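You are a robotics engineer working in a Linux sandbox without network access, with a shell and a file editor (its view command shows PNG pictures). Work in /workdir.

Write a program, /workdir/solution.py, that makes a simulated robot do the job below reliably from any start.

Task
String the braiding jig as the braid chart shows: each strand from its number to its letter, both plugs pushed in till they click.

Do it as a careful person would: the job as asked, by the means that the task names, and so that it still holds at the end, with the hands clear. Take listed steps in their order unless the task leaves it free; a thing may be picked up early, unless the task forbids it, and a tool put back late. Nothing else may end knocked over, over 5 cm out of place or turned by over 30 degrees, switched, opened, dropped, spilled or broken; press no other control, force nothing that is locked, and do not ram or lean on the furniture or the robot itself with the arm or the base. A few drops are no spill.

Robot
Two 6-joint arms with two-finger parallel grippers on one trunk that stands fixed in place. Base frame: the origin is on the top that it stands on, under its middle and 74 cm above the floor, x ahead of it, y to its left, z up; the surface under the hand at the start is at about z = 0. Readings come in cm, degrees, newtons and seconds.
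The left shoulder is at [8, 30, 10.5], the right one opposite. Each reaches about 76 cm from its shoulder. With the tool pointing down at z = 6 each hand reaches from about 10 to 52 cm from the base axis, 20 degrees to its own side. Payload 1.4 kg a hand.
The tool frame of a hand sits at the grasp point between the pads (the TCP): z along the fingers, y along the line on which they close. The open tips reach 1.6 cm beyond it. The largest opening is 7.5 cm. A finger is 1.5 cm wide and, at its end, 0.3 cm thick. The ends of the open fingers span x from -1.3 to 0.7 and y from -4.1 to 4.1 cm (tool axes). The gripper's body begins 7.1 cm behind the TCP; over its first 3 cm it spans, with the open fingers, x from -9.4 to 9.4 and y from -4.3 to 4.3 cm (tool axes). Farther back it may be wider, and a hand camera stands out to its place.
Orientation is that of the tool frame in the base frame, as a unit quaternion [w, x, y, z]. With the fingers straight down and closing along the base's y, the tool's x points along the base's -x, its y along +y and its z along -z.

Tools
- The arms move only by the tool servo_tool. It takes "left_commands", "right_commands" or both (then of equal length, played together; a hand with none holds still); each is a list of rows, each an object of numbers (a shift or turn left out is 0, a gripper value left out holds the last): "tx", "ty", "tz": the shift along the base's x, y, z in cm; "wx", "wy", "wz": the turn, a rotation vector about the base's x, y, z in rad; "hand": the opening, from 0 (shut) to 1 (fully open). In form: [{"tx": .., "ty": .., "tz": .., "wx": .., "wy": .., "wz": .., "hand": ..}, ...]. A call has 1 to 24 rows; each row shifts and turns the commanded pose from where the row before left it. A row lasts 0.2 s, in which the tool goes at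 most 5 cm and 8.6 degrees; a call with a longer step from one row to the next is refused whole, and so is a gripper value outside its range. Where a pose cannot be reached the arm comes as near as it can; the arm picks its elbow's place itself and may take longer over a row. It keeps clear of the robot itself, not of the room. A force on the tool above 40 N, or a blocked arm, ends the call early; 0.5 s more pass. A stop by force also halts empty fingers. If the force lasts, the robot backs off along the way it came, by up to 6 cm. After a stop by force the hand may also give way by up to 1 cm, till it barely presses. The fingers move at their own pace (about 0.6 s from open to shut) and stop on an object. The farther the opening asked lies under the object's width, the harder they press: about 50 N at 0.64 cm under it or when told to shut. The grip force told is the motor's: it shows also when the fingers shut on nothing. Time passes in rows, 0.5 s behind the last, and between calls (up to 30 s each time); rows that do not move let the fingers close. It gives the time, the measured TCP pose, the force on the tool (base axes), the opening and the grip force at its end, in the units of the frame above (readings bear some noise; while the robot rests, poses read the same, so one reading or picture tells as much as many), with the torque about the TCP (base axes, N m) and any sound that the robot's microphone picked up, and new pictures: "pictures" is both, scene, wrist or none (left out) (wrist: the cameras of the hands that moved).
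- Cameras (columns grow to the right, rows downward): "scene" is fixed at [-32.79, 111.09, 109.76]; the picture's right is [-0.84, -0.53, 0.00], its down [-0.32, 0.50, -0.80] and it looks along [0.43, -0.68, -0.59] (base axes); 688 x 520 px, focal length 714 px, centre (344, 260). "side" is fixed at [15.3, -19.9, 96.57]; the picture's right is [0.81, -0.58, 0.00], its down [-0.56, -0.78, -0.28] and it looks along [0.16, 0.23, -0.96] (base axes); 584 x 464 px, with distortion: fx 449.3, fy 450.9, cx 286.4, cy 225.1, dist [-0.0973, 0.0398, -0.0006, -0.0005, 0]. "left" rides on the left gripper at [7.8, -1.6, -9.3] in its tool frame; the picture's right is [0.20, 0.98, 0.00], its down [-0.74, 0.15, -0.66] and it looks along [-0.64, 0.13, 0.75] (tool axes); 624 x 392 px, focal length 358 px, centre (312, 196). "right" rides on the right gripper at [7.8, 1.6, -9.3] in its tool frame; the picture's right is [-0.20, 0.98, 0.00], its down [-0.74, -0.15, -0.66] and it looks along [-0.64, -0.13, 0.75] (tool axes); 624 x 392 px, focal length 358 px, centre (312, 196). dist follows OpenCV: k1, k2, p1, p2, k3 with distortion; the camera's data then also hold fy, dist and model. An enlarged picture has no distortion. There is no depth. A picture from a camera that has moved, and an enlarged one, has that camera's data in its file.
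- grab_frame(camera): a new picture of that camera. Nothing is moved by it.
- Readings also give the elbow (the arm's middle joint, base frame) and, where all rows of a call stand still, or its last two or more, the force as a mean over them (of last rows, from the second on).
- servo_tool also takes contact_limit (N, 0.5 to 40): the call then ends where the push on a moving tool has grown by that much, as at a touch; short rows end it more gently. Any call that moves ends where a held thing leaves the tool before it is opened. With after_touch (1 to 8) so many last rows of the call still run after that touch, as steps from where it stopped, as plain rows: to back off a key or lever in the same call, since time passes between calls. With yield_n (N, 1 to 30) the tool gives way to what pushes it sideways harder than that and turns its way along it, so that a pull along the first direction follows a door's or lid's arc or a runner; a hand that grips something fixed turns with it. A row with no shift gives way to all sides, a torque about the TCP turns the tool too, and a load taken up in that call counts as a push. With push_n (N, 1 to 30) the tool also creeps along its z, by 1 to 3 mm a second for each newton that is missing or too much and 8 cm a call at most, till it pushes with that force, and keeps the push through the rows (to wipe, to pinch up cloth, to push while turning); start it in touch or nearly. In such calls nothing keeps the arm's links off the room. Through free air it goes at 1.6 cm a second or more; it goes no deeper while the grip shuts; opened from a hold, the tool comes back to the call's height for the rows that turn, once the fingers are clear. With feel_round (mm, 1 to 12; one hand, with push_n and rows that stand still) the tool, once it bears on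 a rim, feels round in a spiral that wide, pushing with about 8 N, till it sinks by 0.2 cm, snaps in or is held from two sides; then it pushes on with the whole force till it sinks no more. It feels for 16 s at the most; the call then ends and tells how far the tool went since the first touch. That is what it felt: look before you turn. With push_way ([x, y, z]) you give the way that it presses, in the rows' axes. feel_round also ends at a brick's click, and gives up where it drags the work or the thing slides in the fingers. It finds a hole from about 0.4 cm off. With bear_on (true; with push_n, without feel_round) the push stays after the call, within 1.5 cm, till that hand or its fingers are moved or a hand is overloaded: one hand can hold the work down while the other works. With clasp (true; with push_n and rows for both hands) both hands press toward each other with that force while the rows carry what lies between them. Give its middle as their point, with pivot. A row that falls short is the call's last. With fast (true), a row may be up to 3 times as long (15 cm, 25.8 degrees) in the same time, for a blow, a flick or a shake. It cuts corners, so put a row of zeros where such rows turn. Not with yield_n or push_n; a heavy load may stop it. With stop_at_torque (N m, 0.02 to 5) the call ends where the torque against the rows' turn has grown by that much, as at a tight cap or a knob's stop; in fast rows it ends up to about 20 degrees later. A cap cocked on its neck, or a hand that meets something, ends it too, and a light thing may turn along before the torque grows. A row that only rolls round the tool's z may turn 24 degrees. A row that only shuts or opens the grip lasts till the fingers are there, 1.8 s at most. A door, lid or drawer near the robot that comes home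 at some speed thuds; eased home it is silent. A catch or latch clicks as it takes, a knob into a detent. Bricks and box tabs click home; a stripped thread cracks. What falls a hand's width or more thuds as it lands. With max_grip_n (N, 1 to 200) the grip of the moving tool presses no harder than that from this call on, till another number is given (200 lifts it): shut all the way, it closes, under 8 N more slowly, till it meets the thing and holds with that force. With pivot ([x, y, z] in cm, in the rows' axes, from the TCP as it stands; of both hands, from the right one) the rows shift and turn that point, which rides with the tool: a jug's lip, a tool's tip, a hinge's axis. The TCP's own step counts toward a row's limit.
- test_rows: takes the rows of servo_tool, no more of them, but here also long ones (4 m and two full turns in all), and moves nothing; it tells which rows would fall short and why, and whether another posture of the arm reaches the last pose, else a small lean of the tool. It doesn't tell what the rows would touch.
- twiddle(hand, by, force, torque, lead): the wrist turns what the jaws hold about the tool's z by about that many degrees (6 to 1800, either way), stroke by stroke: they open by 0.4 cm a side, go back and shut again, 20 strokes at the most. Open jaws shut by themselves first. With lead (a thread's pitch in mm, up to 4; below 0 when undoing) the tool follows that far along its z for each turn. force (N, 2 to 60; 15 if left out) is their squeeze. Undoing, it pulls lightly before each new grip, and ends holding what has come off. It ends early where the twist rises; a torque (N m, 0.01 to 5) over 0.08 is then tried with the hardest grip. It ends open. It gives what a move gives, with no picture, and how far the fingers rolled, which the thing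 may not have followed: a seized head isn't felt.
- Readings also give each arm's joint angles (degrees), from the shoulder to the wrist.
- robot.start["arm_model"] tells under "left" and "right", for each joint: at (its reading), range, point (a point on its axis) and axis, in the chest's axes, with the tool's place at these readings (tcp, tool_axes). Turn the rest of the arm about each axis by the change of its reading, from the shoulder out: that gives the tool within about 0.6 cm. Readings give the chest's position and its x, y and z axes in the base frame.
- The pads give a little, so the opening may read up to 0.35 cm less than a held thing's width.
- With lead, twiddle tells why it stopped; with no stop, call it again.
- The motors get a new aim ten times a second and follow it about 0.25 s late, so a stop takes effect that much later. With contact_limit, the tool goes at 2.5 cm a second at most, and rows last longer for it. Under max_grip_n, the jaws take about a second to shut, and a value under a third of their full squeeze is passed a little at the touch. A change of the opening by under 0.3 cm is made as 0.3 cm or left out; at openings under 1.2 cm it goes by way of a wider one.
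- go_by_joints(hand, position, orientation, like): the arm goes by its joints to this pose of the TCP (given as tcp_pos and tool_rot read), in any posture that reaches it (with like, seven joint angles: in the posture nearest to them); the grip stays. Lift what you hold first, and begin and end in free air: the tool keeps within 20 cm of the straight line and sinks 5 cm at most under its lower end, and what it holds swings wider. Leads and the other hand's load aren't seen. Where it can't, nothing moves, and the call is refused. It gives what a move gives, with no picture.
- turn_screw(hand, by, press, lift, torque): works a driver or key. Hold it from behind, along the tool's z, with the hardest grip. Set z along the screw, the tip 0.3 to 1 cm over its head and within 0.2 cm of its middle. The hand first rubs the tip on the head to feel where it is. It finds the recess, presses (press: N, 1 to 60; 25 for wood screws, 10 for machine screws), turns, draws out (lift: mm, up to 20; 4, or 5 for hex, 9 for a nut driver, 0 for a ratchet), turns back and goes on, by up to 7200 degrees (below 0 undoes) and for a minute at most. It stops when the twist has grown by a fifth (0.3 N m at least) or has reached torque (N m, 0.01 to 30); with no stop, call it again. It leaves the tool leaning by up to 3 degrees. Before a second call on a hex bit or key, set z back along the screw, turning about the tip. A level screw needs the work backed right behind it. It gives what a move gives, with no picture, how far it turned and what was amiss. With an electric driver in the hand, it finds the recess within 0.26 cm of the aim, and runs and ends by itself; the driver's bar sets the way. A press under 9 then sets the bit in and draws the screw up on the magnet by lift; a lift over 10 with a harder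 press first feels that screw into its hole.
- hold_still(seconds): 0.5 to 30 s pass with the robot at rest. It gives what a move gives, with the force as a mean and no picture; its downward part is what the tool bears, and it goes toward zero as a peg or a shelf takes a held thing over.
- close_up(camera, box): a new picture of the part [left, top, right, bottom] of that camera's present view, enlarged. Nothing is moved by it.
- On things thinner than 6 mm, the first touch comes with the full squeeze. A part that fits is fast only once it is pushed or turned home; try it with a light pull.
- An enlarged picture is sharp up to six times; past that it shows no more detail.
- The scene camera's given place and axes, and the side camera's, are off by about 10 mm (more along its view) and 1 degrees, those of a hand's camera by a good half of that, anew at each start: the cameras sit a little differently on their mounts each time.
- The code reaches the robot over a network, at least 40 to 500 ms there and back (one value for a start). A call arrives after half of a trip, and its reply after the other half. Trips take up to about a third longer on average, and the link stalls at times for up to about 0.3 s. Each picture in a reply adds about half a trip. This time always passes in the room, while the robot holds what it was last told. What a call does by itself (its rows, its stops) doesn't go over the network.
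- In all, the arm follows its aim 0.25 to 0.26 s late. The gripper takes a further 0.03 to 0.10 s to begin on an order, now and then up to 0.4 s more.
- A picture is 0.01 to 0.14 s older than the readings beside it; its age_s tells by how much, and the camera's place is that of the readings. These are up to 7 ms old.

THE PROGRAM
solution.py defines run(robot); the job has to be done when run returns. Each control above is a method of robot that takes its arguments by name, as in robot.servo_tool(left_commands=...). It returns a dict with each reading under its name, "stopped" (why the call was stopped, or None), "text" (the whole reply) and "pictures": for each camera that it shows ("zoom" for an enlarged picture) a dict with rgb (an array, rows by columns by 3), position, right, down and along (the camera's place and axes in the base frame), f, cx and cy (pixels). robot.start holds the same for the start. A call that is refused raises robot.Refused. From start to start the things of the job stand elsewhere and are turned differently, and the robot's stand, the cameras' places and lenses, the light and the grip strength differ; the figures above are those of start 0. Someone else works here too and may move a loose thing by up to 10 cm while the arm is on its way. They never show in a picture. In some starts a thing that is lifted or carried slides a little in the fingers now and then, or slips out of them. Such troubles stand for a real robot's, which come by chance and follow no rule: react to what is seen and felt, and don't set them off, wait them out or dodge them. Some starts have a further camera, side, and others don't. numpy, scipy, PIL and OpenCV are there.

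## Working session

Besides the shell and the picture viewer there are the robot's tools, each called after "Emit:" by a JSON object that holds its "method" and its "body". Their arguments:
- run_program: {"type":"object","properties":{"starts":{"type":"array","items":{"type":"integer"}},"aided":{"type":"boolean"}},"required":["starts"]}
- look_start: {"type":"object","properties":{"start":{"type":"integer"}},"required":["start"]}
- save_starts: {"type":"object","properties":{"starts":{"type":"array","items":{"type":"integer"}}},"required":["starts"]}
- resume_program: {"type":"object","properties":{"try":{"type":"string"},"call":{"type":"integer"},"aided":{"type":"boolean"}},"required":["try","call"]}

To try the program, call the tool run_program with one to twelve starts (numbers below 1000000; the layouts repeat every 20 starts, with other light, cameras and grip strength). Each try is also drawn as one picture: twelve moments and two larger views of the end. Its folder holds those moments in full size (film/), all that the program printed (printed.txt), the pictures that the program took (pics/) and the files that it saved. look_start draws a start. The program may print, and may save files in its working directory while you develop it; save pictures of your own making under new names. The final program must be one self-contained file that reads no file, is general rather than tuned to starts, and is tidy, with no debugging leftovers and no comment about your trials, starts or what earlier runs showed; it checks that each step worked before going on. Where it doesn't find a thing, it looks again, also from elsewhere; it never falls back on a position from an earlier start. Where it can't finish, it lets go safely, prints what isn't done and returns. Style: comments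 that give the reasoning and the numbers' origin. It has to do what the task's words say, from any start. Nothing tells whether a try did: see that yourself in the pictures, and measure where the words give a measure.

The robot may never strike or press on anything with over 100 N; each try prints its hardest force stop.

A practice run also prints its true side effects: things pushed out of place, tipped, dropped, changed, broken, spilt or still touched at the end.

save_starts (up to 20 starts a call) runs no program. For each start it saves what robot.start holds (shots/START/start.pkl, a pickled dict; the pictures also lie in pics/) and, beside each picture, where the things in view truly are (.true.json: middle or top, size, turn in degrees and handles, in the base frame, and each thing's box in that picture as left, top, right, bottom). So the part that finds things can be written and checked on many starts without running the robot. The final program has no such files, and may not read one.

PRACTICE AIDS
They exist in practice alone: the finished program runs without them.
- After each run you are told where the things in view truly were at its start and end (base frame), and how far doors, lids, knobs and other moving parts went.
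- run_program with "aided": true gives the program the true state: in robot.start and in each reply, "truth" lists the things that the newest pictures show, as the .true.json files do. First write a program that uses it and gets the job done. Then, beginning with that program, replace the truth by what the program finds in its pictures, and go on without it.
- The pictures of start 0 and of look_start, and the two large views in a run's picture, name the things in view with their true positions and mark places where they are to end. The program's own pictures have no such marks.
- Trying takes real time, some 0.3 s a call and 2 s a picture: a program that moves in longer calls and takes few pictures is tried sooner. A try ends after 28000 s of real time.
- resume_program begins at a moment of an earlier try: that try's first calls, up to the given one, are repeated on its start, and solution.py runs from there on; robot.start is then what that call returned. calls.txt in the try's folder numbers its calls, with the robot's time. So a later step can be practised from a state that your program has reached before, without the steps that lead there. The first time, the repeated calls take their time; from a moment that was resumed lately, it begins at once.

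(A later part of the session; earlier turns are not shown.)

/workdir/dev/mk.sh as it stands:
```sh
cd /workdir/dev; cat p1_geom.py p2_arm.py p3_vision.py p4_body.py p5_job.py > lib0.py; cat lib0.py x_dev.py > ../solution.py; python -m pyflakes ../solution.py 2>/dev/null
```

```bash
cd /workdir/dev; sed -n 420,790p final.py
```

```text
            lying = floor(view.project([plug.at(-1.35)]))[0]
            level = unit(plug.axis * [1, 1, 0])
            if share > SEEN and level @ axis > 0.9 and np.isfinite(lying[2]):   # a half hidden plug fits askew
                axis = unit(level + np.clip(plug.axis[2], -0.25, 0.25) * UP)   # from afar its slope is unsure
                found.append(Plug((plug.at(-1.35) if plug.at(-1.35)[2] > lying[2] + 2 else lying) + 1.35 * axis, axis))
    return found


def cord_at(points, place, way):
    """The point of a cord next to a place and its direction there (about `way`), or None if it does not pass."""
    for reach in (2.2, 1.4):
        near = points[np.linalg.norm((points - place)[:, :2], axis=1) < reach]
        if len(near) < 15:
            return None
        middle = near.mean(0)
        line = np.linalg.svd((near - middle) * [1, 1, 0], full_matrices=False)[2][0]
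        way = line * np.sign(line @ way)
        place = middle + way * ((place - middle) @ way)
    return place, way


def coverage(view, colour, plug, reach=0.0):
    """The share of a plug's body that shows in its colour, for each shift across the view up to `reach` cm."""
    along, across = np.meshgrid(np.arange(-2.6 - reach, reach, 0.1), np.arange(-0.6 - reach, 0.6 + reach, 0.1))
    grid = plug.face + along[..., None] * plug.axis + across[..., None] * plug.frame(view.pos)[:, 2]
    mask = colour_mask(view.sample(view.rgb, grid), colour)
    return ndimage.uniform_filter(1.0 * mask, (12, 26), mode="constant"), grid   # the body's size in mm


def centred(view, colour, plug):
    """The plug, shifted across the view onto the thickest part of its colour nearby."""
    share, grid = coverage(view, colour, plug, 2.0)
    shifts = (grid - plug.at(-1.3)).reshape(-1, 3)
    return Plug(plug.face + shifts[np.argmax(share.ravel() - 0.1 * np.linalg.norm(shifts, axis=1))], plug.axis)


def colours_beside(view, plug):
    """The colours that show where the fingers would close on a plug."""
    along, across = np.meshgrid(np.arange(-3, -0.3, 0.1), np.arange(-1.5, 1.5, 0.1))
    grid = plug.face + along[..., None] * plug.axis + across[..., None] * unit(np.cross(UP, plug.axis))
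    patch = view.sample(view.rgb, grid)
    # Eroded, because a strand's blurred edge can pass for another colour.
    return {colour for colour in COLOURS
            if ndimage.binary_erosion(colour_mask(patch, colour), np.ones((3, 3))).sum() > 8}


# ---------------------------------------------------------------- the jig

# A rail's frame: origin amid its four sockets on the inner face, x towards 1 or A, z up, y as the
# base's. The figures (cm) were triangulated from close views of the rails.
SOCKET_X = np.array([6.0, 2.0, -2.0, -6.0])
RAIL_TOP = 1.51          # over the sockets
ARROW_Y = 0.72           # an arrow mark's centroid, from the inner face
GLYPHS = {1: [(-0.09, 1.30), (-0.03, 1.32), (0.0, 1.25), (-0.01, 1.23)],     # centroids of 1..4 and
          -1: [(-0.04, 1.26), (0.02, 1.22), (0.02, 1.17), (0.03, 1.22)]}     # A..D, from their arrows
SOCKET_Z = 3.3           # over the table


class Rail:
    """Pose of the number rail (side 1) or the letter rail (side -1)."""

    def __init__(self, side, origin, R=np.eye(3)):
        self.side, self.origin, self.R = side, np.asarray(origin, float), R

    def socket(self, k):
        return self.origin + SOCKET_X[k] * self.R[:, 0]

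    @property
    def inward(self):
        """The way a plug is pushed."""
        return self.side * self.R[:, 1]

    def marks(self):
        """The four arrows, then the four glyphs, in the rail's frame."""
        glyphs = np.array(GLYPHS[self.side])
        x = np.r_[SOCKET_X, SOCKET_X + glyphs[:, 0]]
        y = self.side * (ARROW_Y + np.r_[np.zeros(4), glyphs[:, 1]])
        return np.column_stack([x, y, np.full(8, RAIL_TOP)])


def dark_marks(view, rail, slack):
    """Small dark spots on the rail's top plane: centroids (rail frame) and areas (cm2)."""
    res = 20   # pixels a cm
    x, y = np.meshgrid(np.arange(-9 - slack, 9 + slack, 1 / res),
                       rail.side * 1.5 + np.arange(-3 - slack, 3 + slack, 1 / res), indexing="ij")
    grid = np.stack([x, y, np.full_like(x, RAIL_TOP)], -1)
    world = grid @ rail.R.T + rail.origin
    grey = cv2.GaussianBlur(view.sample(view.rgb, world)[..., :2].astype(np.float32).sum(-1), (0, 0), 0.7) + 2
    # Closing over 0.95 cm wipes out the print and leaves the wood with its shadows.
    dark = 1 - grey / cv2.morphologyEx(grey, cv2.MORPH_CLOSE, cv2.getStructuringElement(cv2.MORPH_ELLIPSE, (19, 19)))
    inside = view.inside(view.project(world), 2)
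    count, labels, stats, _ = cv2.connectedComponentsWithStats((dark > 0.4).astype(np.uint8))
    centres, areas = [], []
    for i in range(1, count):
        left, top, w, h, size = stats[i]
        box = np.s_[top - 4:top + h + 4, left - 4:left + w + 4]
        if size < 15 or max(w, h) > 3 * res or min(left, top) < 4 or not inside[box].all():
            continue
        spot = labels[box] == i
        depth = np.percentile(dark[box][spot], 80)
        halo = ndimage.binary_dilation(spot, iterations=2)
        weight = np.clip(2 * dark[box] / depth - 0.5, 0, 1) * halo
        # Print has light wood all round it; a nook of the dark board between the rail and a plug has not.
        around = grey[box][ndimage.binary_dilation(halo) & ~halo]
        if depth > 0.5 and around.min() > 1.5 * np.percentile(grey[box][spot], 20):
            centres.append(np.tensordot(weight, grid[box]) / weight.sum())
            areas.append(weight.sum() / res ** 2)
    return np.array(centres).reshape(-1, 3), np.array(areas)


def find_rail(view, guess, slack):
    """The rail's pose from its marks, or None; the guess may be off by slack (cm).

    The marks repeat every 4 cm, so with a slack over half of that all four arrows must show. With
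    a slack under 1.5 cm the guess keeps its turn, and one arrow is enough.
    """
    centres, areas = dark_marks(view, guess, slack)
    seen = centres[:, 0] + 1j * centres[:, 1]
    marks = guess.marks()
    model = marks[:, 0] + 1j * marks[:, 1]
    is_arrow, is_glyph = (areas > 0.1) & (areas < 0.42), (areas > 0.5) & (areas < 1.7)
    wrong_kind = ~np.vstack([np.tile(is_arrow, (4, 1)), np.tile(is_glyph, (4, 1))])
    # Marks that must match, marks that must then fit closely, and how far the guess's turn may be off (rad).
    needed, fewest, turn = (1, 1, 0.004) if slack < 1.5 else (3, 3, 0.05) if slack <= 2 else (7, 5, 0.05)
    arrows, best = np.flatnonzero(is_arrow), None
    for i, j, (a, b) in itertools.product(arrows, arrows, itertools.permutations(range(4), 2)):
        # Suppose that spots i and j are the arrows a and b: as complex numbers, their ratio is scale and turn.
        zoom, shift = 1 if i == j else (seen[i] - seen[j]) / (model[a] - model[b]), seen[i] - model[a]
        if abs(zoom - 1) > min(0.1 * slack + 0.03, 0.35) or abs(shift.real) > slack or abs(shift.imag) > 1.5 * slack:
            continue
        distance = np.abs((seen[i] + zoom * (model - model[a]))[:, None] - seen) + 9 * wrong_kind
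        hit = distance.min(1) < 0.35
        score = hit.sum() - distance.min(1)[hit].sum() / 2 - 0.3 * abs(shift) / slack
        if hit.sum() >= needed and (slack <= 2 or hit[:4].all()) and (best is None or score > best[0]):
            best = score, marks[hit], centres[distance.argmin(1)[hit]]
    if best is None:
        return None
    points, pixels = best[1], view.project(best[2] @ guess.R.T + guess.origin)

    def rail_of(x):
        return Rail(guess.side, guess.origin + x[:3], rot(x[3:]) @ guess.R)

    def misses(x):
        rail = rail_of(x)
        return view.project(points @ rail.R.T + rail.origin) - pixels

    # Clean marks fit to about 0.1 px; one that a finger or a cord cuts into is dropped.
    while True:
        x = least_squares(lambda x: np.r_[misses(x).ravel() / 0.1, x[:3] / 3, x[3:] / turn], np.zeros(6), method="lm").x
        miss = np.linalg.norm(misses(x), axis=1)
        if miss.max() < 0.4:
            return rail_of(x)
        if len(points) <= fewest:
            return None
        points, pixels = np.delete(points, miss.argmax(), 0), np.delete(pixels, miss.argmax(), 0)


# ---------------------------------------------------------------- the hand's camera

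def fingertips(width):
    """The two fingertips' front corners, as they show to the hand's camera (tool frame)."""
    return np.array([[0.62, y * (width / 2 + 0.15), 1.6] for y in (-1, 1)])


def camera_shift(view, arm):
    """How far the camera truly sits from its given place (camera axes), from the open fingertips."""
    tips = fingertips(arm.width) @ arm.R.T + arm.p
    red = view.rgb[..., 0].copy()
    for colour in COLOURS:   # a dark strand behind a finger must not pass for a part of it
        red[cv2.dilate(colour_mask(view.rgb, colour).astype(np.uint8), np.ones((3, 3))) > 0] = 200
    red = cv2.GaussianBlur(red.astype(np.float32), (0, 0), 0.8)
    pixels = []
    for u, v in view.project(tips).astype(int):
        if not view.inside(np.array([u, v]), 70):
            return None
        window = red[v - 70:v + 90, u - 70:u + 70]
        dark = window < (np.percentile(window, 4) + np.median(window[:60])) / 2
        count, labels = cv2.connectedComponents(dark.astype(np.uint8), connectivity=4)
        if not dark[-20:].any():
            return None
        rows, columns = np.nonzero(labels == 1 + np.bincount(labels[-20:].ravel(), minlength=count)[1:].argmax())
        end = rows <= rows.min() + 5
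        pixels.append((columns[end].mean() + u - 70, rows[end].mean() + v - 73))
    fit = least_squares(lambda x: (view.project(tips - view.R @ x) - pixels).ravel(), np.zeros(3))
    return fit.x if np.abs(fit.fun).max() < 1.5 and np.linalg.norm(fit.x) < 2.2 else None


# ---------------------------------------------------------------- the chart and the heap

CHART_CENTRE = np.array([26.0, 0.0, 13.3])   # from the table under the jig's middle
CHART_UP = np.array([0.58, 0.0, 0.81])       # it leans back by 36 degrees


def read_chart(view, centre):
    """{colour: (number's place, letter's place)}, each 0..3, or None if the picture does not tell.

    Each strand is a straight line of its colour from the numbers (left, 1 on top) to the letters (A on top).
    """
    across, up = np.meshgrid(np.arange(-22, 22, 0.1), np.arange(-22, 22, 0.1))
    face = view.sample(view.rgb, centre + across[..., None] * [0, 1, 0] + up[..., None] * CHART_UP)
    masks = [ndimage.binary_opening(colour_mask(face, colour), np.ones((2, 2))) for colour in COLOURS]
    # The camera's 6 degrees of error shift the chart by up to 7 cm, so the window moves onto the lines.
    x, y, ends = 0.0, 0.0, []
    for _ in range(3):
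        window = (np.abs(across - x) < 15) & (np.abs(up - y) < 13)
        coloured = window & np.any(masks, 0)
        if not coloured.any():
            return None
        x, y = across[coloured].mean(), up[coloured].mean()
    for mask in masks:
        points = np.column_stack([across[mask & window], up[mask & window]])
        if len(points) < 200:
            return None
        dx, dy, x, y = cv2.fitLine(points.astype(np.float32), cv2.DIST_L1, 0, 0.01, 0.01).ravel()
        points = points[np.abs((points - [x, y]) @ [-dy, dx]) < 1.8]
        right, left = np.percentile(points[:, 0], [1, 99])
        ends.append([points[np.abs(points[:, 0] - end) < 0.6].mean(0) for end in (left, right)])
    places = []
    for column in np.swapaxes(ends, 0, 1):
        order = np.argsort(-column[:, 1])
        steps = np.diff(column[order], axis=0)
        # Four ends in an even column; else a line is hidden or cut off, or something else was taken for it.
        if np.abs(steps - steps.mean(0)).max() > 1.2 or steps[:, 1].mean() > -2.5:
            return None
        places.append(np.argsort(order).tolist())
    return dict(zip(COLOURS, zip(*places)))


def crossings(views):
    """The pairs (upper, lower) of strands that cross: the upper one shows between two pieces of the lower."""
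    votes, gap = np.zeros((len(COLOURS),) * 2), np.ones((23, 23))   # px: twice a near cord's width
    for view in views:
        rows, columns = np.indices(view.rgb.shape[:2])
        near = np.linalg.norm(view.on_plane(np.dstack([columns, rows]), 0) - view.pos, axis=-1) < 35
        masks = [ndimage.binary_opening(colour_mask(view.rgb, colour) & near, np.ones((2, 2))) for colour in COLOURS]
        for lower, mask in enumerate(masks):
            _, labels, stats, _ = cv2.connectedComponentsWithStats(mask.astype(np.uint8))
            pieces = np.where(stats[labels, cv2.CC_STAT_AREA] >= 40, labels, 0).astype(np.float32)
            between = cv2.dilate(pieces, gap) > cv2.erode(np.where(pieces > 0, pieces, np.float32(1e6)), gap)
            votes[:, lower] += [np.count_nonzero(between & upper) for upper in masks]
    return [(COLOURS[upper], COLOURS[lower]) for upper, lower in np.argwhere(votes > votes.T + 40)]


# ---------------------------------------------------------------- moving and looking

class Setback(Exception):
    """A step did not work. The job then lets go, looks afresh and tries again."""


TRAVEL_Z = 12.5   # the fingertips then pass 6 cm over the rails
CLEAR_X = 21.0    # from here on the hand can turn freely: 15 cm before the arms' bases
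OPENING = 7.5
PARKED = (27, 30, 14, 0, 10, 0)   # out of the other hand's way, with the hand's long side along the wall


class Body:
    """The robot's two arms and their cameras."""

    def __init__(self, robot):
        self.robot = robot
        self.arms = [Arm(robot.start, "left"), Arm(robot.start, "right")]
        self.shifts = {arm: [] for arm in self.arms}   # measurements of each camera's true place
        self.pictures, self.taken_at = {}, {}
        self.keep_pictures(robot.start)

    def other(self, arm):
        return self.arms[arm is self.arms[0]]

    def keep_pictures(self, reply):
        for arm in self.arms:
            if arm.name in reply.get("pictures", {}):
                self.pictures[arm], self.taken_at[arm] = reply["pictures"][arm.name], (arm.p, arm.R)
                shift = camera_shift(View(self.pictures[arm]), arm) if arm.width > 7 else None
                if shift is not None:
                    self.shifts[arm].append(shift)

    def view(self, arm, picture=None):
        """The hand's latest picture (or the one given), with the camera put in its true place."""
        view = View(picture or self.pictures[arm])
        if self.shifts[arm]:
            view.pos += view.R @ np.median(self.shifts[arm], axis=0)
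        return view

    def enlarged(self, arm, point, half):
        """An enlarged picture of `half` cm either side of a point (tool frame)."""
        view, (p, R) = self.view(arm), self.taken_at[arm]
        size = np.array(view.rgb.shape[1::-1])
        reach = min(half * view.f / np.linalg.norm(p + R @ point - view.pos) / size[0], 0.5) * size
        middle = np.clip(view.project(p + R @ point), reach, size - reach)
        box = [int(edge) for edge in np.r_[middle - reach, middle + reach]]
        return self.view(arm, self.robot.close_up(camera=arm.name, box=box)["pictures"]["zoom"])

    def servo(self, rows, look=False, **options):
        """Play rows ({arm: list}), 24 to a call."""
        count = len(next(iter(rows.values())))
        for first in range(0, count, 24):
            pictures = {"pictures": "wrist"} if look and first + 24 >= count else {}
            reply = self.robot.servo_tool(**{arm.name + "_commands": r[first:first + 24] for arm, r in rows.items()},
                                          **options, **pictures)
            for arm in self.arms:
                arm.read(reply)
            self.keep_pictures(reply)
            if reply["stopped"] or "out of reach" in reply["text"]:   # the command is set back to the tool
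                for arm in rows:
                    arm.lead = np.zeros(6)
                break
        return reply

    def follow(self, paths, step=3.0, hand=None, look=False):
        """Go along paths ({arm: path}) through free air, `step` cm a row."""
        count = max(rows_needed(path, step) for path in paths.values())
        grip = {} if hand is None else {"hand": hand}
        rows = {arm: [{**arm.take_up(path), **grip}, *rows_along(path, count), row()] for arm, path in paths.items()}
        reply = self.servo(rows, look)
        for arm, path in paths.items():
            if reply["stopped"] or np.linalg.norm(arm.p - path(1.0)[0]) > 3:
                raise Setback(f"the {arm.name} hand did not get there: {reply['stopped'] or 'out of reach'}")

    def line(self, arm, p, R, **options):
        self.follow({arm: arm.line(p, R)}, **options)

    def swing(self, arm, p, R, **options):
        self.follow({arm: arm.swing(p, R)}, **options)

    def lower(self, arm, p, R, **grip):
        """Down to a pose in steps of about 2 mm, or till the fingertips touch."""
        path = arm.line(p, R)
        steps = int(np.clip(np.linalg.norm(p - arm.p) / 0.25, 2, 23))
        self.servo({arm: [{**arm.take_up(path), **grip}, *rows_along(path, steps)]}, contact_limit=6)

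    @staticmethod
    def over(arm, p, R):
        """The pose for travel over a place."""
        p = np.maximum(p, [CLEAR_X, -np.inf, TRAVEL_Z])
        return p, arm.leaning(p, R)

    def rise(self, arm, drift=np.zeros(3)):
        """Up to the height for travel: the first part along the fingers, which may stand round something."""
        if arm.p[2] < TRAVEL_Z - 4:
            p = arm.p - 3.5 * arm.R[:, 2]
            self.line(arm, p, arm.leaning(p, arm.R), step=1.2)
        p, R = self.over(arm, arm.p, arm.R)
        if np.linalg.norm(p - arm.p) > 2:
            self.line(arm, p + drift, R, step=2.0)

    def travel(self, arm, p, R, **options):
        """To a pose over the table; to one close to the robot's body from the front."""
        self.park(self.other(arm))
        if np.linalg.norm(p - arm.p) > 6 or np.linalg.norm(rotvec(R @ arm.R.T)) > 0.6:
            self.rise(arm)
            if p[0] < CLEAR_X - 2:
                self.swing(arm, *self.over(arm, p, R), step=options.get("step", 3.0))
        self.swing(arm, p, R, **options)

    def reaches(self, arm, poses):
        """The robot's own word (it knows its body best) on whether a hand can go there once the other is parked."""
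        def rows_to(arm, poses):
            path = arm.joint_path(*[arm.solve(*self.over(arm, *pose))[0] for pose in ((arm.p, arm.R), poses[0])])
            rows = rows_through([(arm.p, arm.R), *map(path, np.linspace(0, 1, 5)), *poses])
            return [{**step, "hand": 1.0} for step in rows]   # open, the hand is at its widest

        other = self.other(arm)
        first, then = rows_to(other, [other.mirrored(*PARKED)]), rows_to(arm, poses)
        text = self.robot.test_rows(**{other.name + "_commands": first + [row()] * len(then),
                                       arm.name + "_commands": [row()] * len(first) + then})["text"]
        return "short" not in text

    def park(self, arm):
        p, R = arm.mirrored(*PARKED)
        if np.linalg.norm(arm.p - p) > 2:
            self.rise(arm)
```

```bash
cd /workdir/dev; sed -n 790,1120p final.py
```

```text
            self.rise(arm)
            self.swing(arm, p, R, hand=1.0)


# ---------------------------------------------------------------- the job

# The jig and the strands (cm), measured in pictures.
RAIL_GAP = 22.6            # between the rails' inner faces
RAIL = (8.5, 14.2, 4.8)    # a rail's far corner, from the table under the jig's middle
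BOARD = (9.2, 14.4, 1.3)   # the same of the board
CHART_FOOT = 16.5          # behind the jig's middle
CARDS = ((-23, 25), (40, 84))   # the chart and the bead leaflet lean in one plane: their spans in y
WALLS = (35.0, -51.0)      # the table stands in a corner: x and y from the jig's middle
FREE_GROUND = 37.0         # to either side of it; the beads lie from 42 on
TETHER = 25.0              # from a socket to the face of the strand's other plug; the cord is taut at 27.5

GRIP_BACK = 1.55    # the fingers hold a plug this far behind its face, so they stay 0.8 cm off the rail
GRIP_DEPTH = 0.95   # the TCP over a plug's axis when the fingertips touch what it lies on
PLUG_WIDTHS, CORD_WIDTHS = (0.9, 1.4), (0.12, 0.45)   # a gripped plug reads 1.17, a cord 0.3
NARROW = 2.2        # an opening that passes round a plug but keeps clear of its neighbours
PUSHES = (6, 12, 16, 19, 22)        # N. The detent takes about 16; from 25 on the plug slides in the fingers.
MAST = np.array([1.5, -2.0, 0.0])   # the camera mast on the trunk, at the height of a hanging plug

# Poses (x, y, z, view, pitch, roll; left arm) from which a hand's camera sees its half of the table.
SURVEY = [(24, 28, 13, 90, 0, -10), (26, 21, 16, -25, 20, 0), (22, 20, 13, -45, -10, 0), (30, 18, 15, -95, 10, 20),
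          (27, 19, 14, -122, 27, 9), (31, 22, 13, -125, -10, 0), (27, 28, 13, -134, -9, -4)]
# The same from the table under the jig's middle: on the ground before the jig, on the board, on the own rail.
FRONT_VIEW = (-14, 12, 14, -90, 0, 0)
BOARD_VIEW = (-2, 6, 14, -90, 0, 18)
RAIL_VIEW = (-2, 11, 12.5, -90, -8, 15)

# A place to grip a strand, as the pose of a plug lying there. slack: how far the real plug is from
# it (0: this is the plug, else its cord). beside: the other strands that lie in the fingers' way.
Hold = namedtuple("Hold", "plug slack beside")
Sighting = namedtuple("Sighting", "plug distance holds")
Load = namedtuple("Load", "colour grasp taken_from")


def hand_points():
    """Points on both fingers at the narrow opening, and on the gripper's body (tool frame).

    As one hand's camera shows the other hand, a finger is a wedge: straight on the camera's side,
    flaring by 48 degrees on the other, and 0.28 cm thicker with each cm from its tip.
    """
    up, across, outer, side = np.meshgrid(np.arange(0, 8.7, 0.35), np.linspace(0, 1, 14), (0, 1), (-1, 1))
    x = 0.7 + 0.05 * up - across * (1.4 + 1.15 * up)
    fingers = np.stack([x, side * (NARROW / 2 + outer * (0.3 + 0.28 * up)), 1.6 - up], -1).reshape(-1, 3)
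    body = itertools.product(np.linspace(-10, 10, 9), (-5, 0, 5), (-7.1, -10.1))   # as given, and 0.6 cm more
    return np.vstack([fingers, list(body)])


HAND = hand_points()


class Grasp(namedtuple("Grasp", "arm upright pitch roll slack")):
    """A way to grip. Upright: the pin points to the camera's side, as plugging in needs it."""

    PLUG_LEANS = ((0, 0), (0, 10), (0, -10), (0, 18), (0, -18), (-12, 0), (-12, 10), (-12, -10), (15, 0), (30, 0))
    CORD_LEANS = ((0, 0), (-12, 0), (15, 0))   # no roll: both fingertips have to be on the ground

    @property
    def kind(self):
        return self.arm, self.upright, not self.slack

    def pose(self, plug, height=0.0):
        way = plug.axis if self.upright else -plug.axis
        dip = np.clip(np.degrees(np.arcsin(-way[2])), -10, 10)   # a plug may lie with one end on the board
        R = tool(azimuth(-way), self.pitch + dip, self.roll)
        return plug.at(-GRIP_BACK) - (GRIP_DEPTH + height) * R[:, 2], R

    def viewpoint(self, plug):
        """Over the place and so far back that the camera has both it and the whole plug in the picture."""
        p, R = self.pose(plug, 8)
        p = p + (2 + self.slack * self.upright) * R[:, 0]
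        return p, self.arm.leaning(p, R)


class Job(Body):
    def __init__(self, robot):
        super().__init__(robot)
        self.rails = {}        # arm: the rail on its side, as its own camera places it
        self.chart = {}        # colour: {arm: socket}
        self.seated = set()    # (colour, arm)
        self.seen = {}         # colour: sightings of its loose plugs
        self.tried = []        # (colour, place, grasp): what came to nothing is not simply repeated
        self.holding = None    # a Load, while a strand is in the fingers
        self.trouble = None    # the latest setback

    # ---- finding the jig and reading the chart

    def middle(self):
        """The table under the jig's middle."""
        return np.mean([rail.origin - [0, rail.side * RAIL_GAP / 2, 0] for rail in self.rails.values()], 0) * [1, 1, 0]

    def look_around(self):
        """Both hands look over their halves of the table, pose by pose."""
        for arm in self.arms:
            self.rise(arm)
            if abs(arm.p[1]) < 16:
                self.park(arm)
        for pose in SURVEY:
            self.follow({arm: arm.swing(*arm.mirrored(*pose)) for arm in self.arms}, hand=1.0, look=True)
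            yield from self.arms

    def look_from(self, arm, pose, origin):
        self.park(self.other(arm))
        self.rise(arm)
        p, R = arm.mirrored(*pose)
        p = np.maximum(p + origin, [CLEAR_X - 5, -np.inf, 0])
        self.swing(arm, p, arm.leaning(p, R), hand=1.0, look=True)
        return self.view(arm)

    def spot_rail(self, arm, view, middle, slack):
        rail = find_rail(view, Rail(arm.side, middle + [0, arm.side * RAIL_GAP / 2, SOCKET_Z]), slack)
        if rail is not None:
            self.rails[arm] = rail
        return rail is not None

    def find_jig(self, views):
        ahead = np.array([34.0, 0.0, 0.0])   # amid the ground that both hands reach
        self.rails = {}
        for arm in self.arms:
            any(self.spot_rail(arm, view, ahead, 8) for owner, view in views if owner is arm)
        for shift, arm in itertools.product(([0, 0, 0], [4, 5, 0], [4, -5, 0], [-5, 4, 0], [-5, -4, 0]), self.arms):
            if not self.rails:
                self.spot_rail(arm, self.look_from(arm, RAIL_VIEW, ahead + shift), ahead + shift, 6)
        if not self.rails:
            raise Setback("the jig was not found")
        for arm in self.arms:
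            self.measure_rail(arm)

    def measure_rail(self, arm):
        """A hand looks at its rail from the posture in which it plugs in, so that its errors cancel."""
        middle = self.middle()
        if not any(self.spot_rail(arm, self.look_from(arm, RAIL_VIEW, middle + shift), middle, 4)
                   for shift in ([0, 0, 0], [0, 3 * arm.side, 0], [-3, 0, 0], [3, -2 * arm.side, 0])):
            raise Setback(f"the rail on the {arm.name} was not found")

    def read_chart(self):
        middle = self.middle()
        # Seen from 30 degrees to one side, the chart's lines show between the open fingers.
        for (view, pitch), arm in itertools.product(((-30, 43), (-30, 50), (-22, 43), (-30, 36)), self.arms[::-1]):
            places = read_chart(self.look_from(arm, (-6, 15, 24, view, pitch, 0), middle), middle + CHART_CENTRE)
            if places:
                self.chart = {colour: dict(zip(self.arms, places[colour])) for colour in COLOURS}
                return
        raise Setback("the chart could not be read")

    # ---- finding the strands

    def socket(self, colour, arm):
        return self.rails[arm].socket(self.chart[colour][arm])

    def plugged_by(self, colour):
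        return [arm for arm in self.arms if (colour, arm) in self.seated]

    def floor(self, view):
        """A function from pixels to the points where a plug's axis would lie there, on the table or the board."""
        middle = self.middle()

        def points_at(pixels):
            points, raised = view.on_plane(pixels, PLUG_RADIUS), view.on_plane(pixels, PLUG_RADIUS + BOARD[2])
            on_board = np.all(np.abs(raised - middle)[:, :2] < BOARD[:2], axis=1)
            points[on_board] = raised[on_board]
            # Not on the chart's coloured lines, nor among the beads, nor so far off that a degree is a cm.
            sight, normal = points - view.pos, np.cross([0, 1, 0], CHART_UP)
            share = (middle + [CHART_FOOT, 0, 0] - view.pos) @ normal / (sight @ normal)   # of the way, at the chart
            on_chart = (share > 0) & (share < 0.95) & (np.abs(view.pos[1] + share * sight[:, 1] - middle[1]) < 19)
            aside = np.abs(points[:, 1] - middle[1]) > FREE_GROUND + 4
            points[on_chart | aside | (np.linalg.norm(sight, axis=1) > 42)] = np.nan
            return points

        return points_at

    def sightings(self, view, colour):
        """The loose plugs of a colour that a picture shows, each with the places to grip it or its cord."""
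        def is_seated(plug, arm):
            off_sight = np.cross(self.socket(colour, arm) - view.pos, unit(plug.face - view.pos))
            return np.linalg.norm(off_sight) < 6 and plug.axis @ self.rails[arm].inward > 0.5

        def hold(plug, slack):
            return Hold(plug, slack, colours_beside(view, plug) - {colour})

        found, floor = [], self.floor(view)
        for plug in find_plugs(view, colour, floor):
            if any(is_seated(plug, arm) for arm in self.plugged_by(colour)):
                continue
            points = strand_pixels(view, colour, floor)[1]
            holds, cord = [hold(plug, 0)], (plug.at(-GRIP_BACK - 2.5), plug.axis)
            for slack in (4, 5.5, 7, 8.5, 10):   # follow the cord from the plug's rear
                cord = cord and cord_at(points, cord[0] - 1.5 * cord[1], cord[1])
                if cord:
                    holds.append(hold(Plug(cord[0] + GRIP_BACK * cord[1], cord[1]), slack))
            found.append(Sighting(plug, np.linalg.norm(plug.face - view.pos), holds))
        return found

    def distinct(self, colour):
        """The nearest sighting of each loose plug."""
        kept = []
        for seen in sorted(self.seen[colour], key=lambda seen: seen.distance):
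            if all(np.linalg.norm(seen.plug.at(-1.5) - nearer.plug.at(-1.5)) > 6 for nearer in kept):
                kept.append(seen)
        return kept[:2 - len(self.plugged_by(colour))]

    def search(self, colour):
        """Pictures in which a strand may show, the likeliest first."""
        arms = sorted(self.arms, key=lambda arm: (colour, arm) in self.seated)
        near = [FRONT_VIEW, BOARD_VIEW]
        farther = [RAIL_VIEW, (-2, 20, 13, -20, 10, 0), (2, 0, 13, -30, 15, 0), (-20, 4, 14, -120, 10, 0)]
        first, last = (near, farther) if self.plugged_by(colour) else ([], near + farther)
        for pose, arm in itertools.product(first, arms):
            yield self.look_from(arm, pose, self.middle())
        for arm in self.look_around():
            yield self.view(arm)
        for pose, arm in itertools.product(last, arms):
            yield self.look_from(arm, pose, self.middle())

    # ---- choosing a grip

    def clearance(self, grasp, plug):
        """How far the hand stays from the jig, the seated plugs and the cards (cm; below 0 they meet)."""
        def from_box(points, low, high):
            return np.maximum(low - points, points - high).max(1).min()

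        p, R = grasp.pose(plug)
        middle = self.middle()
        points = HAND @ R.T + p - middle
        folded = np.column_stack([np.abs(points[:, :2]), points[:, 2]])
        sheared = points - np.outer(points[:, 2], [CHART_UP[0] / CHART_UP[2], 0, 0])   # the cards then stand upright
        gaps = [from_box(folded, [-RAIL[0], RAIL_GAP / 2, -99], RAIL),
                *(from_box(sheared, [CHART_FOOT, right, -99], [99, left, 99]) for right, left in CARDS)]
        if np.any(np.abs(plug.at(-GRIP_BACK) - middle)[:2] > BOARD[:2]):
            # The board is so low that a fingertip which just meets its edge slides down it.
            gaps.append(from_box(folded, [-99] * 3, BOARD) + 0.8)
        for colour, arm in self.seated:
            centre = self.socket(colour, arm) - 1.5 * self.rails[arm].inward - middle
            gaps.append(from_box(points, centre - [PLUG_RADIUS, 1.5, 99], centre + [PLUG_RADIUS, 1.5, PLUG_RADIUS]))
        return min(gaps)

    def plugs_in_at_once(self, colour, grasp):
        # Leant towards the pin, the fingers would meet the rail before the plug is home.
        return grasp.upright and not grasp.slack and grasp.pitch <= 0 and (colour, grasp.arm) not in self.seated

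    def cost(self, colour, grasp, hold):
        """About 25 for an easy grip; 100 more if the strand then has to be laid down again first."""
        place, gap = hold.plug.face, self.clearance(grasp, hold.plug)
        before = [tried for what, where, tried in self.tried if what == colour and np.linalg.norm(where - place) < 3]
        alike = [tried for tried in before if tried.kind == grasp.kind]
        return (np.linalg.norm(place - grasp.arm.points[0]) / 2 + abs(grasp.pitch) / 2 + abs(grasp.roll) / 2
                + (2 * self.chart[colour][grasp.arm] if self.plugs_in_at_once(colour, grasp) else 100)
                + (20 + 2 * grasp.slack if grasp.slack else 0)
                + 150 * max(0.6 - gap, 0) + 10 * max(1.5 - gap, 0) + 200 * bool(hold.beside)
                + 50 * len(alike) + 30 * before.count(grasp))

    def feasible(self, grasp, plug):
        """Whether the arm gets there with its joints inside their limits and clear of the walls and of itself."""
        arm, poses = grasp.arm, [grasp.viewpoint(plug), grasp.pose(plug, 3.5), grasp.pose(plug)]
        for q, margin in (arm.solve(*pose) for pose in poses):
            joints = arm.forward(q)[2] - self.middle()   # the links are up to 6.5 cm thick round their joints
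            if margin < 3 or joints[:, 0].max() > WALLS[0] - 8 or joints[:, 1].min() < WALLS[1] + 8:
                return False
        nearer = 1.5 * unit((arm.points[0] - plug.face) * [1, 1, 0])   # than seen, or than commanded
        return self.reaches(arm, poses + [(p + nearer, R) for p, R in poses[::-1]])

    def places_before_jig(self, colour, grasp):
        """Places for the free plug of a strand that is seated at one end: at its cord's length, pointing away."""
        other = self.plugged_by(colour)[0]
        anchor = self.socket(colour, other) * [1, 1, 0]
        for turn, aim in itertools.product((0, 25, -25, 50, -50, 80, -80), ((-17, -5), (-15, -8), (-17, 0))):
            way = unit(self.middle() + [aim[0], aim[1] * other.side, 0] - anchor)
            yield Plug(anchor + (TETHER - grasp.slack) * way + PLUG_RADIUS * UP, heading(azimuth(way) + turn))

    def places_before_arm(self, colour, grasp):
        """Places for a loose strand: straight out from the arm's base, from 18 cm (clear of the arm) to 45 cm."""
        base = grasp.arm.points[0] * [1, 1, 0] + PLUG_RADIUS * UP
        others = [hold.plug.face for other in COLOURS if other != colour
                  for seen in self.distinct(other) for hold in seen.holds]

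        def room(bearing):
            return min([6.0, *(np.linalg.norm(base + 19.5 * heading(bearing) - point) for point in others)])

        for way in map(heading, sorted(range(-18, 19, 3), key=lambda bearing: abs(bearing) / 20 - room(bearing))):
            if abs((base + 45 * way - self.middle())[1]) < FREE_GROUND:
                yield (Plug(base + (18 + grasp.slack) * way, -way) if grasp.upright
                       else Plug(base + (45 - grasp.slack) * way, way))

    def place_for(self, colour, grasp):
        """Where a strand held in that way can be laid so that a plug can then be taken upright, or None."""
        places = (self.places_before_jig if self.plugged_by(colour) else self.places_before_arm)(colour, grasp)
        return next((plug for plug in places if self.clearance(grasp, plug) > 1 and self.feasible(grasp, plug)), None)

    def best_grip(self, colour, limit, bonus):
        """The cheapest feasible (grasp, hold) under a limit of cost, or None."""
        choices = [(Grasp(arm, upright, pitch, roll, hold.slack), hold)
                   for seen in self.distinct(colour) for hold in seen.holds
                   for pitch, roll in (Grasp.CORD_LEANS if hold.slack else Grasp.PLUG_LEANS)
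                   for arm, upright in itertools.product(self.arms, (True, False))]
        costs = [self.cost(colour, *choice) - bonus(*choice) for choice in choices]
        for cost, (grasp, hold) in sorted(zip(costs, choices), key=lambda pair: pair[0]):
            if (cost < limit and self.clearance(grasp, hold.plug) > -0.4 and self.feasible(grasp, hold.plug)
                    and (self.plugs_in_at_once(colour, grasp) or self.place_for(colour, grasp))):
                return grasp, hold
        return None

    def choose(self, colour, bonus=lambda grasp, hold: 0):
        """Where to grip a strand, and how. A roundabout way is taken only once all of its loose ends are seen."""
        for view in itertools.chain([None], self.search(colour)):
            if view is not None:
                self.seen[colour] += self.sightings(view, colour)
            whole = len(self.distinct(colour)) + len(self.plugged_by(colour)) >= 2
            choice = self.best_grip(colour, np.inf if whole else 120, bonus)
            if choice:
                return choice
        choice = self.best_grip(colour, np.inf, bonus)
        if choice is None:
            self.seen[colour] = []
            raise Setback(f"the {colour} strand was not found within reach")
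        return choice

    def approach(self, colour):
        """Bring a hand over the best grip, and look from there, till the choice stands."""
        def at_hand(grasp, hold):
            if grasp.arm is not arm or not any(hold is other for seen in fresh for other in seen.holds):
                return False
            p, R = grasp.viewpoint(hold.plug)
            return np.linalg.norm(p - arm.p) < 7 and np.linalg.norm(rotvec(R @ arm.R.T)) < 0.45

        grasp, hold = self.choose(colour)
        # Each look places a strand a little differently, the two hands' by up to 3 cm. So that the choice
        # does not go to and fro, a grip at hand counts for more with each look, and one given up for less.
        for looks in range(5):
```

```bash
cd /workdir/dev; sed -n 1120,1440p final.py
```

```text
        for looks in range(5):
            arm, before = grasp.arm, (colour, hold.plug.face, grasp)
            self.travel(arm, *grasp.viewpoint(hold.plug), hand=1.0, look=True)
            fresh = self.sightings(self.view(arm), colour)
            if any(np.linalg.norm(seen.plug.face - hold.plug.at(hold.slack)) < 7 for seen in fresh):
                self.seen[colour] = fresh + [seen for seen in self.seen[colour]   # only the other end is kept
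                                             if np.linalg.norm(seen.plug.face - hold.plug.face) > 14]
            else:   # the strand has been moved, so nothing known of it holds
                self.seen[colour] = fresh
                self.tried.append(before)
            grasp, hold = self.choose(colour, lambda *choice: 30 * looks * at_hand(*choice))
            if at_hand(grasp, hold):
                return grasp, hold.plug
            if grasp.kind != before[2].kind:
                self.tried.append(before)
        raise Setback(f"the {colour} plug is never where it was seen")

    # ---- gripping, carrying and laying down

    def close_in_on_plug(self, colour, grasp, plug):
        arm, lying = grasp.arm, plug.at(-1.5)[2]
        for height in (3.2, 1.8):
            self.line(arm, *grasp.pose(plug, height), step=1.5, hand=(NARROW + height / 2) / OPENING)
            view = self.enlarged(arm, arm.in_hand(plug).at(-1), 5)
            plug, share = fit_plug(view, colour, centred(view, colour, plug), loose=0.7)
            if share < SEEN:
                raise Setback(f"the {colour} plug is no longer under the hand")
            # A plug with a side hidden seems thinner and so farther off; the arm's own error is under 1 cm.
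            sight, rise = plug.at(-1.5) - view.pos, plug.at(-1.5)[2] - lying
            plug = Plug(plug.face - sight / sight[2] * (rise - np.clip(rise, -1, 1)), plug.axis)
        return plug

    def close_in_on_cord(self, colour, grasp, plug):
        for height in (3.5, 1.8):
            view = self.view(grasp.arm)
            cord = cord_at(strand_pixels(view, colour, self.floor(view))[1], plug.at(-GRIP_BACK), plug.axis)
            if cord is None:
                raise Setback(f"the {colour} cord is no longer under the hand")
            plug = Plug(cord[0] + GRIP_BACK * cord[1], cord[1])
            self.line(grasp.arm, *grasp.pose(plug, height), step=1.5, hand=(NARROW + height / 2) / OPENING,
                      look=height > 2)
        return plug

    def grip(self, colour, grasp, plug):
        """Close in, looking again at each height, and grip. Returns the plug's pose in the hand."""
        arm = grasp.arm
        self.tried.append((colour, plug.face, grasp))
        self.seen[colour] = []
        plug = (self.close_in_on_cord if grasp.slack else self.close_in_on_plug)(colour, grasp, plug)
        # The thin cord is caught only with the fingertips on the ground, so there the touch ends the way.
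        # The joints' friction can pass for a touch: hence a second go where the hand is still high.
        for _ in range(2):
            self.lower(arm, *grasp.pose(plug, -1.0 if grasp.slack else -0.2), hand=NARROW / OPENING)
            held = arm.in_hand(plug)
            if held.at(-GRIP_BACK)[2] < (0.3 if grasp.slack else 1.25):
                break
        if held.at(-GRIP_BACK)[2] > 2.1:   # the fingertips end 1.6 cm beyond the TCP, and the estimate is good to 0.5
            raise Setback(f"something is in the fingers' way to the {colour} strand")
        self.servo({arm: [row(hand=0.0)]})
        least, most = CORD_WIDTHS if grasp.slack else PLUG_WIDTHS
        if not least < arm.width < most:
            raise Setback(f"the fingers did not close on the {colour} strand alone")
        held = Plug(held.face * [1, 0, 1], held.axis * [1, 0, 1])
        if self.plugs_in_at_once(colour, grasp):
            held = self.measure_held(colour, arm, held)
        self.holding = Load(colour, grasp, plug)
        for seen in itertools.chain(*self.seen.values()):
            for hold in seen.holds:
                hold.beside.discard(colour)
        self.lift()
        return held

    def measure_held(self, colour, arm, held):
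        """The plug's pose in the hand, from an enlarged picture of its front: it may have slid."""
        plug, share = fit_plug(self.enlarged(arm, held.face, 2.4), colour, arm.in_room(held), loose=0.7, length=0.8)
        held = arm.in_hand(plug)
        jut = held.face[0] / held.axis[0]   # of the face, from the fingers' middle
        # It has to lie between the fingers, about square to them, and jut out beyond their 0.7 cm.
        between = abs(held.face[1]) < 0.4 and held.at(-jut)[2] < 1.6
        if not (share >= SEEN and between and -0.25 < held.axis[2] < 0.5 and 1.0 < jut < 2.6):
            raise Setback(f"the {colour} plug sits badly in the fingers")
        return held

    def check_grip(self):
        colour, grasp, _ = self.holding
        if grasp.arm.width < CORD_WIDTHS[0]:
            self.holding = None
            raise Setback(f"the {colour} strand slipped out of the fingers")
        if grasp.arm.width < PLUG_WIDTHS[0] and not grasp.slack:
            self.holding = self.holding._replace(grasp=grasp._replace(slack=3))
            raise Setback(f"the {colour} plug slid out of the fingers, which now hold its cord")

    def lift(self):
        """Rise with a strand; if its other end is seated, a little towards that, so that the cord stays slack."""
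        colour, arm = self.holding.colour, self.holding.grasp.arm
        anchors = [self.socket(colour, other) for other in self.plugged_by(colour)]
        self.rise(arm, drift=3 * unit((anchors[0] - arm.p) * [1, 1, 0]) - 2 * UP if anchors else np.zeros(3))
        self.check_grip()

    def carry(self, arm, path, **options):
        self.follow({arm: path}, **options)
        self.check_grip()

    def hoist(self, arm, bearing, radius, height=29):
        """Hold a strand that far from the arm's base; at 29 cm all of it is off the table."""
        p = arm.points[0] * [1, 1, 0] + radius * heading(bearing) + height * UP
        self.carry(arm, arm.swing(p, arm.leaning(p, tool(bearing))), step=2.0)

    def hoist_here(self, arm):
        outward = (arm.p - arm.points[0])[:2]
        self.hoist(arm, azimuth(outward), np.clip(np.linalg.norm(outward), 20, 30))

    def lay_tail(self, colour, arm, held):
        """Lift the whole strand and set its free end down before the jig, where the other hand can take it."""
        self.hoist_here(arm)
        # The stiff cord hangs its free plug 9 cm beyond the hand and 23 cm below it. Landed a little too
        # far from the socket, the plug is then drawn straight, and stops short of the board.
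        socket = self.socket(colour, arm) * [1, 1, 0]
        for angle in range(158 - 8 * self.chart[colour][arm], 90, -4):
            way = heading(-arm.side * angle)
            if np.linalg.norm(socket + 28 * way - MAST) > 9:
                break
        level = tool(-arm.side * min(angle, 142), np.degrees(np.arcsin(-held.axis[2])))
        p = socket + 19 * way + 31 * UP
        self.carry(arm, arm.swing(p, arm.leaning(p, level)), step=1.5)
        p = p - 11 * UP
        self.carry(arm, arm.line(p, arm.leaning(p, level)), step=1.5)

    def lay_down(self):
        """Lay the held strand on free ground, or else back where it lay."""
        colour, grasp, taken_from = self.holding
        arm, loose, plug = grasp.arm, not self.plugged_by(colour), self.place_for(colour, grasp) or taken_from
        if loose:   # the free end lands first and the strand is drawn out from it
            self.hoist_here(arm)
            for height in (29, 20):
                self.hoist(arm, azimuth(plug.face - arm.points[0]), 36 if grasp.upright else 24, height)
        p, R = grasp.pose(plug, 7)
        self.carry(arm, arm.swing(p, arm.leaning(p, R)), step=1.5)
        self.carry(arm, arm.line(*grasp.pose(plug, 2)), step=1.0)
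        self.lower(arm, *grasp.pose(plug, -0.5))
        self.release(arm)
        near = Plug(plug.at(grasp.slack), plug.axis)
        if loose and not grasp.upright:
            near = Plug(near.at(-27), -near.axis)
        self.seen[colour] = [Sighting(near, 30.0, [Hold(near, 0, set())])]

    def release(self, arm):
        self.servo({arm: [row(hand=(NARROW + 0.4) / OPENING)]})
        self.holding = None
        self.rise(arm)

    # ---- plugging in

    def aimed(self, colour, arm, held, roll):
        """The pose that puts the pin's tip at the mouth of its socket, along the socket's axis."""
        inward = self.rails[arm].inward
        R = tool(azimuth(-inward), np.degrees(np.arcsin(-held.axis[2])), arm.side * roll)
        R = rot(np.cross(R @ held.axis, inward)) @ R
        return self.socket(colour, arm) - R @ held.at(PIN_LENGTH), R

    def roll_for(self, colour, arm, held):
        """The hand leans back, off the chart, and as much more as its wrist needs to reach and to push."""
        for roll in (15, 20, 25, 30):
            p, R = self.aimed(colour, arm, held, roll)
            q = arm.solve(p, R)[0]
            pushing = q + wind_up(arm.jacobian(q, R @ held.face), PUSHES[-1] * self.rails[arm].inward)
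            if min(arm.margin(pushing), arm.solve(p + 4.5 * UP, R)[1]) > 5:
                break
        return roll

    def track_rail(self, arm, slack):
        rail = find_rail(self.view(arm), self.rails[arm], slack)
        self.rails[arm] = rail or self.rails[arm]
        return rail is not None

    def press(self, arm, held, travel, forces):
        """Move the plug by `travel` cm along its socket, with each of the forces in turn. True at its click.

        The joints are soft springs: a plain shift of the command would tilt the hand by a degree for
        each newton and jam the pin. So each joint is wound up by just its share of the force.
        """
        way, start, R = self.rails[arm].inward, arm.in_room(held), arm.R
        J = arm.jacobian(arm.q, start.face - arm.p)
        advance = np.linalg.solve(J, np.r_[travel * way, 0, 0, 0])
        command, rest = arm.q + arm.lead, arm.q + advance + JOINT_LAG * np.sign(advance)
        for force in forces:
            rest = rest + np.linalg.solve(J, np.r_[0, 0, 0, rotvec(R @ arm.R.T)])   # undo any tilt, about the plug
            aim = np.clip(rest + wind_up(J, force * way), *(arm.limits + [0.03, -0.03]).T)
            reply = self.servo({arm: rows_along(arm.joint_path(command, aim), 5) + [row()] * 2})
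            command, clicked = aim, "snap" in reply.get("heard", "")
            if reply["stopped"] or "out of reach" in reply["text"]:   # the robot has unwound the command itself
                return clicked
            if clicked or travel < 0 and (arm.in_room(held).face - start.face) @ way < 0.8 * travel:
                break
        reply = self.servo({arm: rows_along(arm.joint_path(command, arm.q), 6)})   # unwind, or the hand would spring
        arm.lead = np.zeros(6)
        return clicked or "snap" in reply.get("heard", "")

    def plug_in(self, colour, arm, held):
        def go(gap, offset, **options):
            p, R = self.aimed(colour, arm, held, roll)
            self.carry(arm, arm.line(p - gap * self.rails[arm].inward + offset, R), **options)

        def overview(gap):
            """From over the rail, and nearer its middle, the camera sees most of the marks."""
            go(gap, [-1 - SOCKET_X[self.chart[colour][arm]] / 2, 0, 4.5], step=1.5, look=True)
            return self.track_rail(arm, 1.8)

        roll, tracked = self.roll_for(colour, arm, held), False
        # A socket catches a pin from 0.4 cm off. Heights are the least sure, so later tries vary them.
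        for height in (0, 0, 0.25, -0.25):
            if not tracked:
                any(overview(gap) for gap in (-1.6, -2.5, -0.5))
                go(2.0, [0, 0, 2.5], step=1.0)
            go(1.8, [0, 0, height], step=0.7)
            held = self.measure_held(colour, arm, held)
            go(0.8, [0, 0, height], step=0.4, look=True)
            tracked = self.track_rail(arm, 1.2)
            go(0.1, [0, 0, height], step=0.3)
            if self.press(arm, held, 1.0, PUSHES):
                self.seated.add((colour, arm))
                self.release(arm)
                return
            self.press(arm, held, -2.0, (-1, -4, -8))
            go(2.4, [0, 0, 0], step=0.7)
        self.lift()
        self.lay_down()
        self.measure_rail(arm)   # afresh, in case the rail is not where it was thought to be
        raise Setback(f"the {colour} plug did not click")

    def inspect(self, arm):
        """Look along a rail; a plug that does not show in its socket from any side counts as loose again."""
        missing = {colour for colour in COLOURS if (colour, arm) in self.seated}
        for shift in ([0, 0, 0], [-3, -2 * arm.side, 0], [3, -2 * arm.side, 0]):
            if missing:
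                view = self.look_from(arm, RAIL_VIEW, self.middle() + shift)
                self.track_rail(arm, 1.8)
                plugs = {colour: Plug(self.socket(colour, arm), self.rails[arm].inward) for colour in missing}
                missing = {colour for colour in missing if coverage(view, colour, plugs[colour], 0.5)[0].max() < 0.45}
        self.seated -= {(colour, arm) for colour in missing}

    # ---- the whole

    def advance(self, colour):
        """Take a loose plug of a strand and plug it in, or else lay the strand where that can be done."""
        grasp, plug = self.approach(colour)
        held = self.grip(colour, grasp, plug)
        if not self.plugs_in_at_once(colour, grasp):
            self.lay_down()
            return
        if not self.plugged_by(colour):
            self.lay_tail(colour, grasp.arm, held)
        self.plug_in(colour, grasp.arm, held)

    def attempt(self, step, *arguments):
        """Do a step. After a setback: lay down what is still held, open the fingers and get them clear."""
        mishaps = (Setback, self.robot.Refused, ValueError)   # the last is a fit that has no solution
        try:
            return step(*arguments)
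        except mishaps as why:
            self.trouble = why
        with suppress(*mishaps):
            if self.holding:
                self.lift()
                self.lay_down()
        for arm in self.arms:
            with suppress(*mishaps):
                if arm.width < NARROW:
                    self.release(arm)
                self.rise(arm)
        self.holding = None
        return None

    def prepare(self):
        """Find the jig and the strands and read the chart. Returns the order of the strands."""
        pictures = [(arm, self.pictures[arm]) for arm in self.look_around()]
        views = [(arm, self.view(arm, picture)) for arm, picture in pictures]
        self.find_jig(views)
        self.read_chart()
        self.seen = {colour: [seen for _, view in views for seen in self.sightings(view, colour)] for colour in COLOURS}
        # From a near socket a free end only just clears the opposite rail, and it slides into that rail's
        # corner if other cords lift it. So those strands come first, but each after any that lies on it.
        pairs, order = crossings([view for _, view in views]), []
        for colour in sorted(COLOURS, key=lambda colour: -min(self.chart[colour].values())):
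            order += [upper for upper, lower in pairs if lower == colour] + [colour]
        return list(dict.fromkeys(order))

    def string(self, order, turns):
        while True:
            # A strand takes two or three turns. After every four it waits for the others, which may be in its way.
            left = [colour for colour in order if len(self.plugged_by(colour)) < 2 and turns[colour] < 16]
            if not left:
                return
            colour = min(left, key=lambda colour: turns[colour] // 4)
            turns[colour] += 1
            self.attempt(self.advance, colour)

    def run(self):
        order = self.attempt(self.prepare) or self.attempt(self.prepare) or []
        turns = dict.fromkeys(order, 0)
        for _ in range(3):
            self.string(order, turns)
            count = len(self.seated)
            for arm in self.arms:
                self.attempt(self.inspect, arm)
            if len(self.seated) == count:
                break
        for arm in self.arms:
            self.attempt(self.park, arm)
        missing = [f"{colour} at its {end}" for colour in COLOURS for arm, end in zip(self.arms, ("number", "letter"))
                   if (colour, arm) not in self.seated]
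        print(f"Not plugged in: {', '.join(missing)}. Last trouble: {self.trouble}." if missing
              else "All eight plugs have clicked into the sockets that the chart shows.")


def run(robot):
    Job(robot).run()
```

```bash
cd /workdir/dev; sh mk.sh; cat x_dev.py; tail -5 ../solution.py
```

```text
import pickle, traceback
np.set_printoptions(precision=2, suppress=True, linewidth=200, legacy='1.25')
NOTES = []; VERBOSE = 0; LOG = []
def note(*a, level=1):
    s = ' '.join(str(x) for x in a).replace('array', '')
    NOTES.append(f'[{len(LOG)}] ' + s)
    if level <= VERBOSE: print(s)
class Logged:
    def __init__(s, robot):
        s.robot = robot; s.start = robot.start; s.Refused = robot.Refused; LOG.append(('start', 'start', {}, robot.start))
    def __getattr__(s, name):
        def f(**k):
            o = getattr(s.robot, name)(**k); LOG.append(('', name, k, o))
            ex = [l for l in o['text'].split('\n') if not l.startswith(('left_', 'right_', 'chest', 'clock', 'left joints', 'right joints', 'heard: snap', 'stopped in row')) and 'stops so far' not in l and 'hardest press' not in l and name == 'servo_tool']
            if ex: note('   >>', ex)
            return o
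        return f
def snap(job, tag):
    if not SNAP: return
    o = job.robot.grab_frame(camera='scene')
    note('snap', tag, [a.p for a in job.arms], [(t['name'][0], t['centre'], round(t['yaw']), round(t['tilt'])) for t in o.get('truth', []) if 'cord plug' in t['name']])
SNAP = False
_run = run
def run(robot):
    try: _run(robot)
    except Exception: print(traceback.format_exc()[-700:])
    finally:
        pickle.dump(LOG, open('log.pkl', 'wb')); open('notes.txt', 'w').write('\n'.join(NOTES) + '\n')
def run(robot):
    try: _run(robot)
    except Exception: print(traceback.format_exc()[-700:])
    finally:
        pickle.dump(LOG, open('log.pkl', 'wb')); open('notes.txt', 'w').write('\n'.join(NOTES) + '\n')
```

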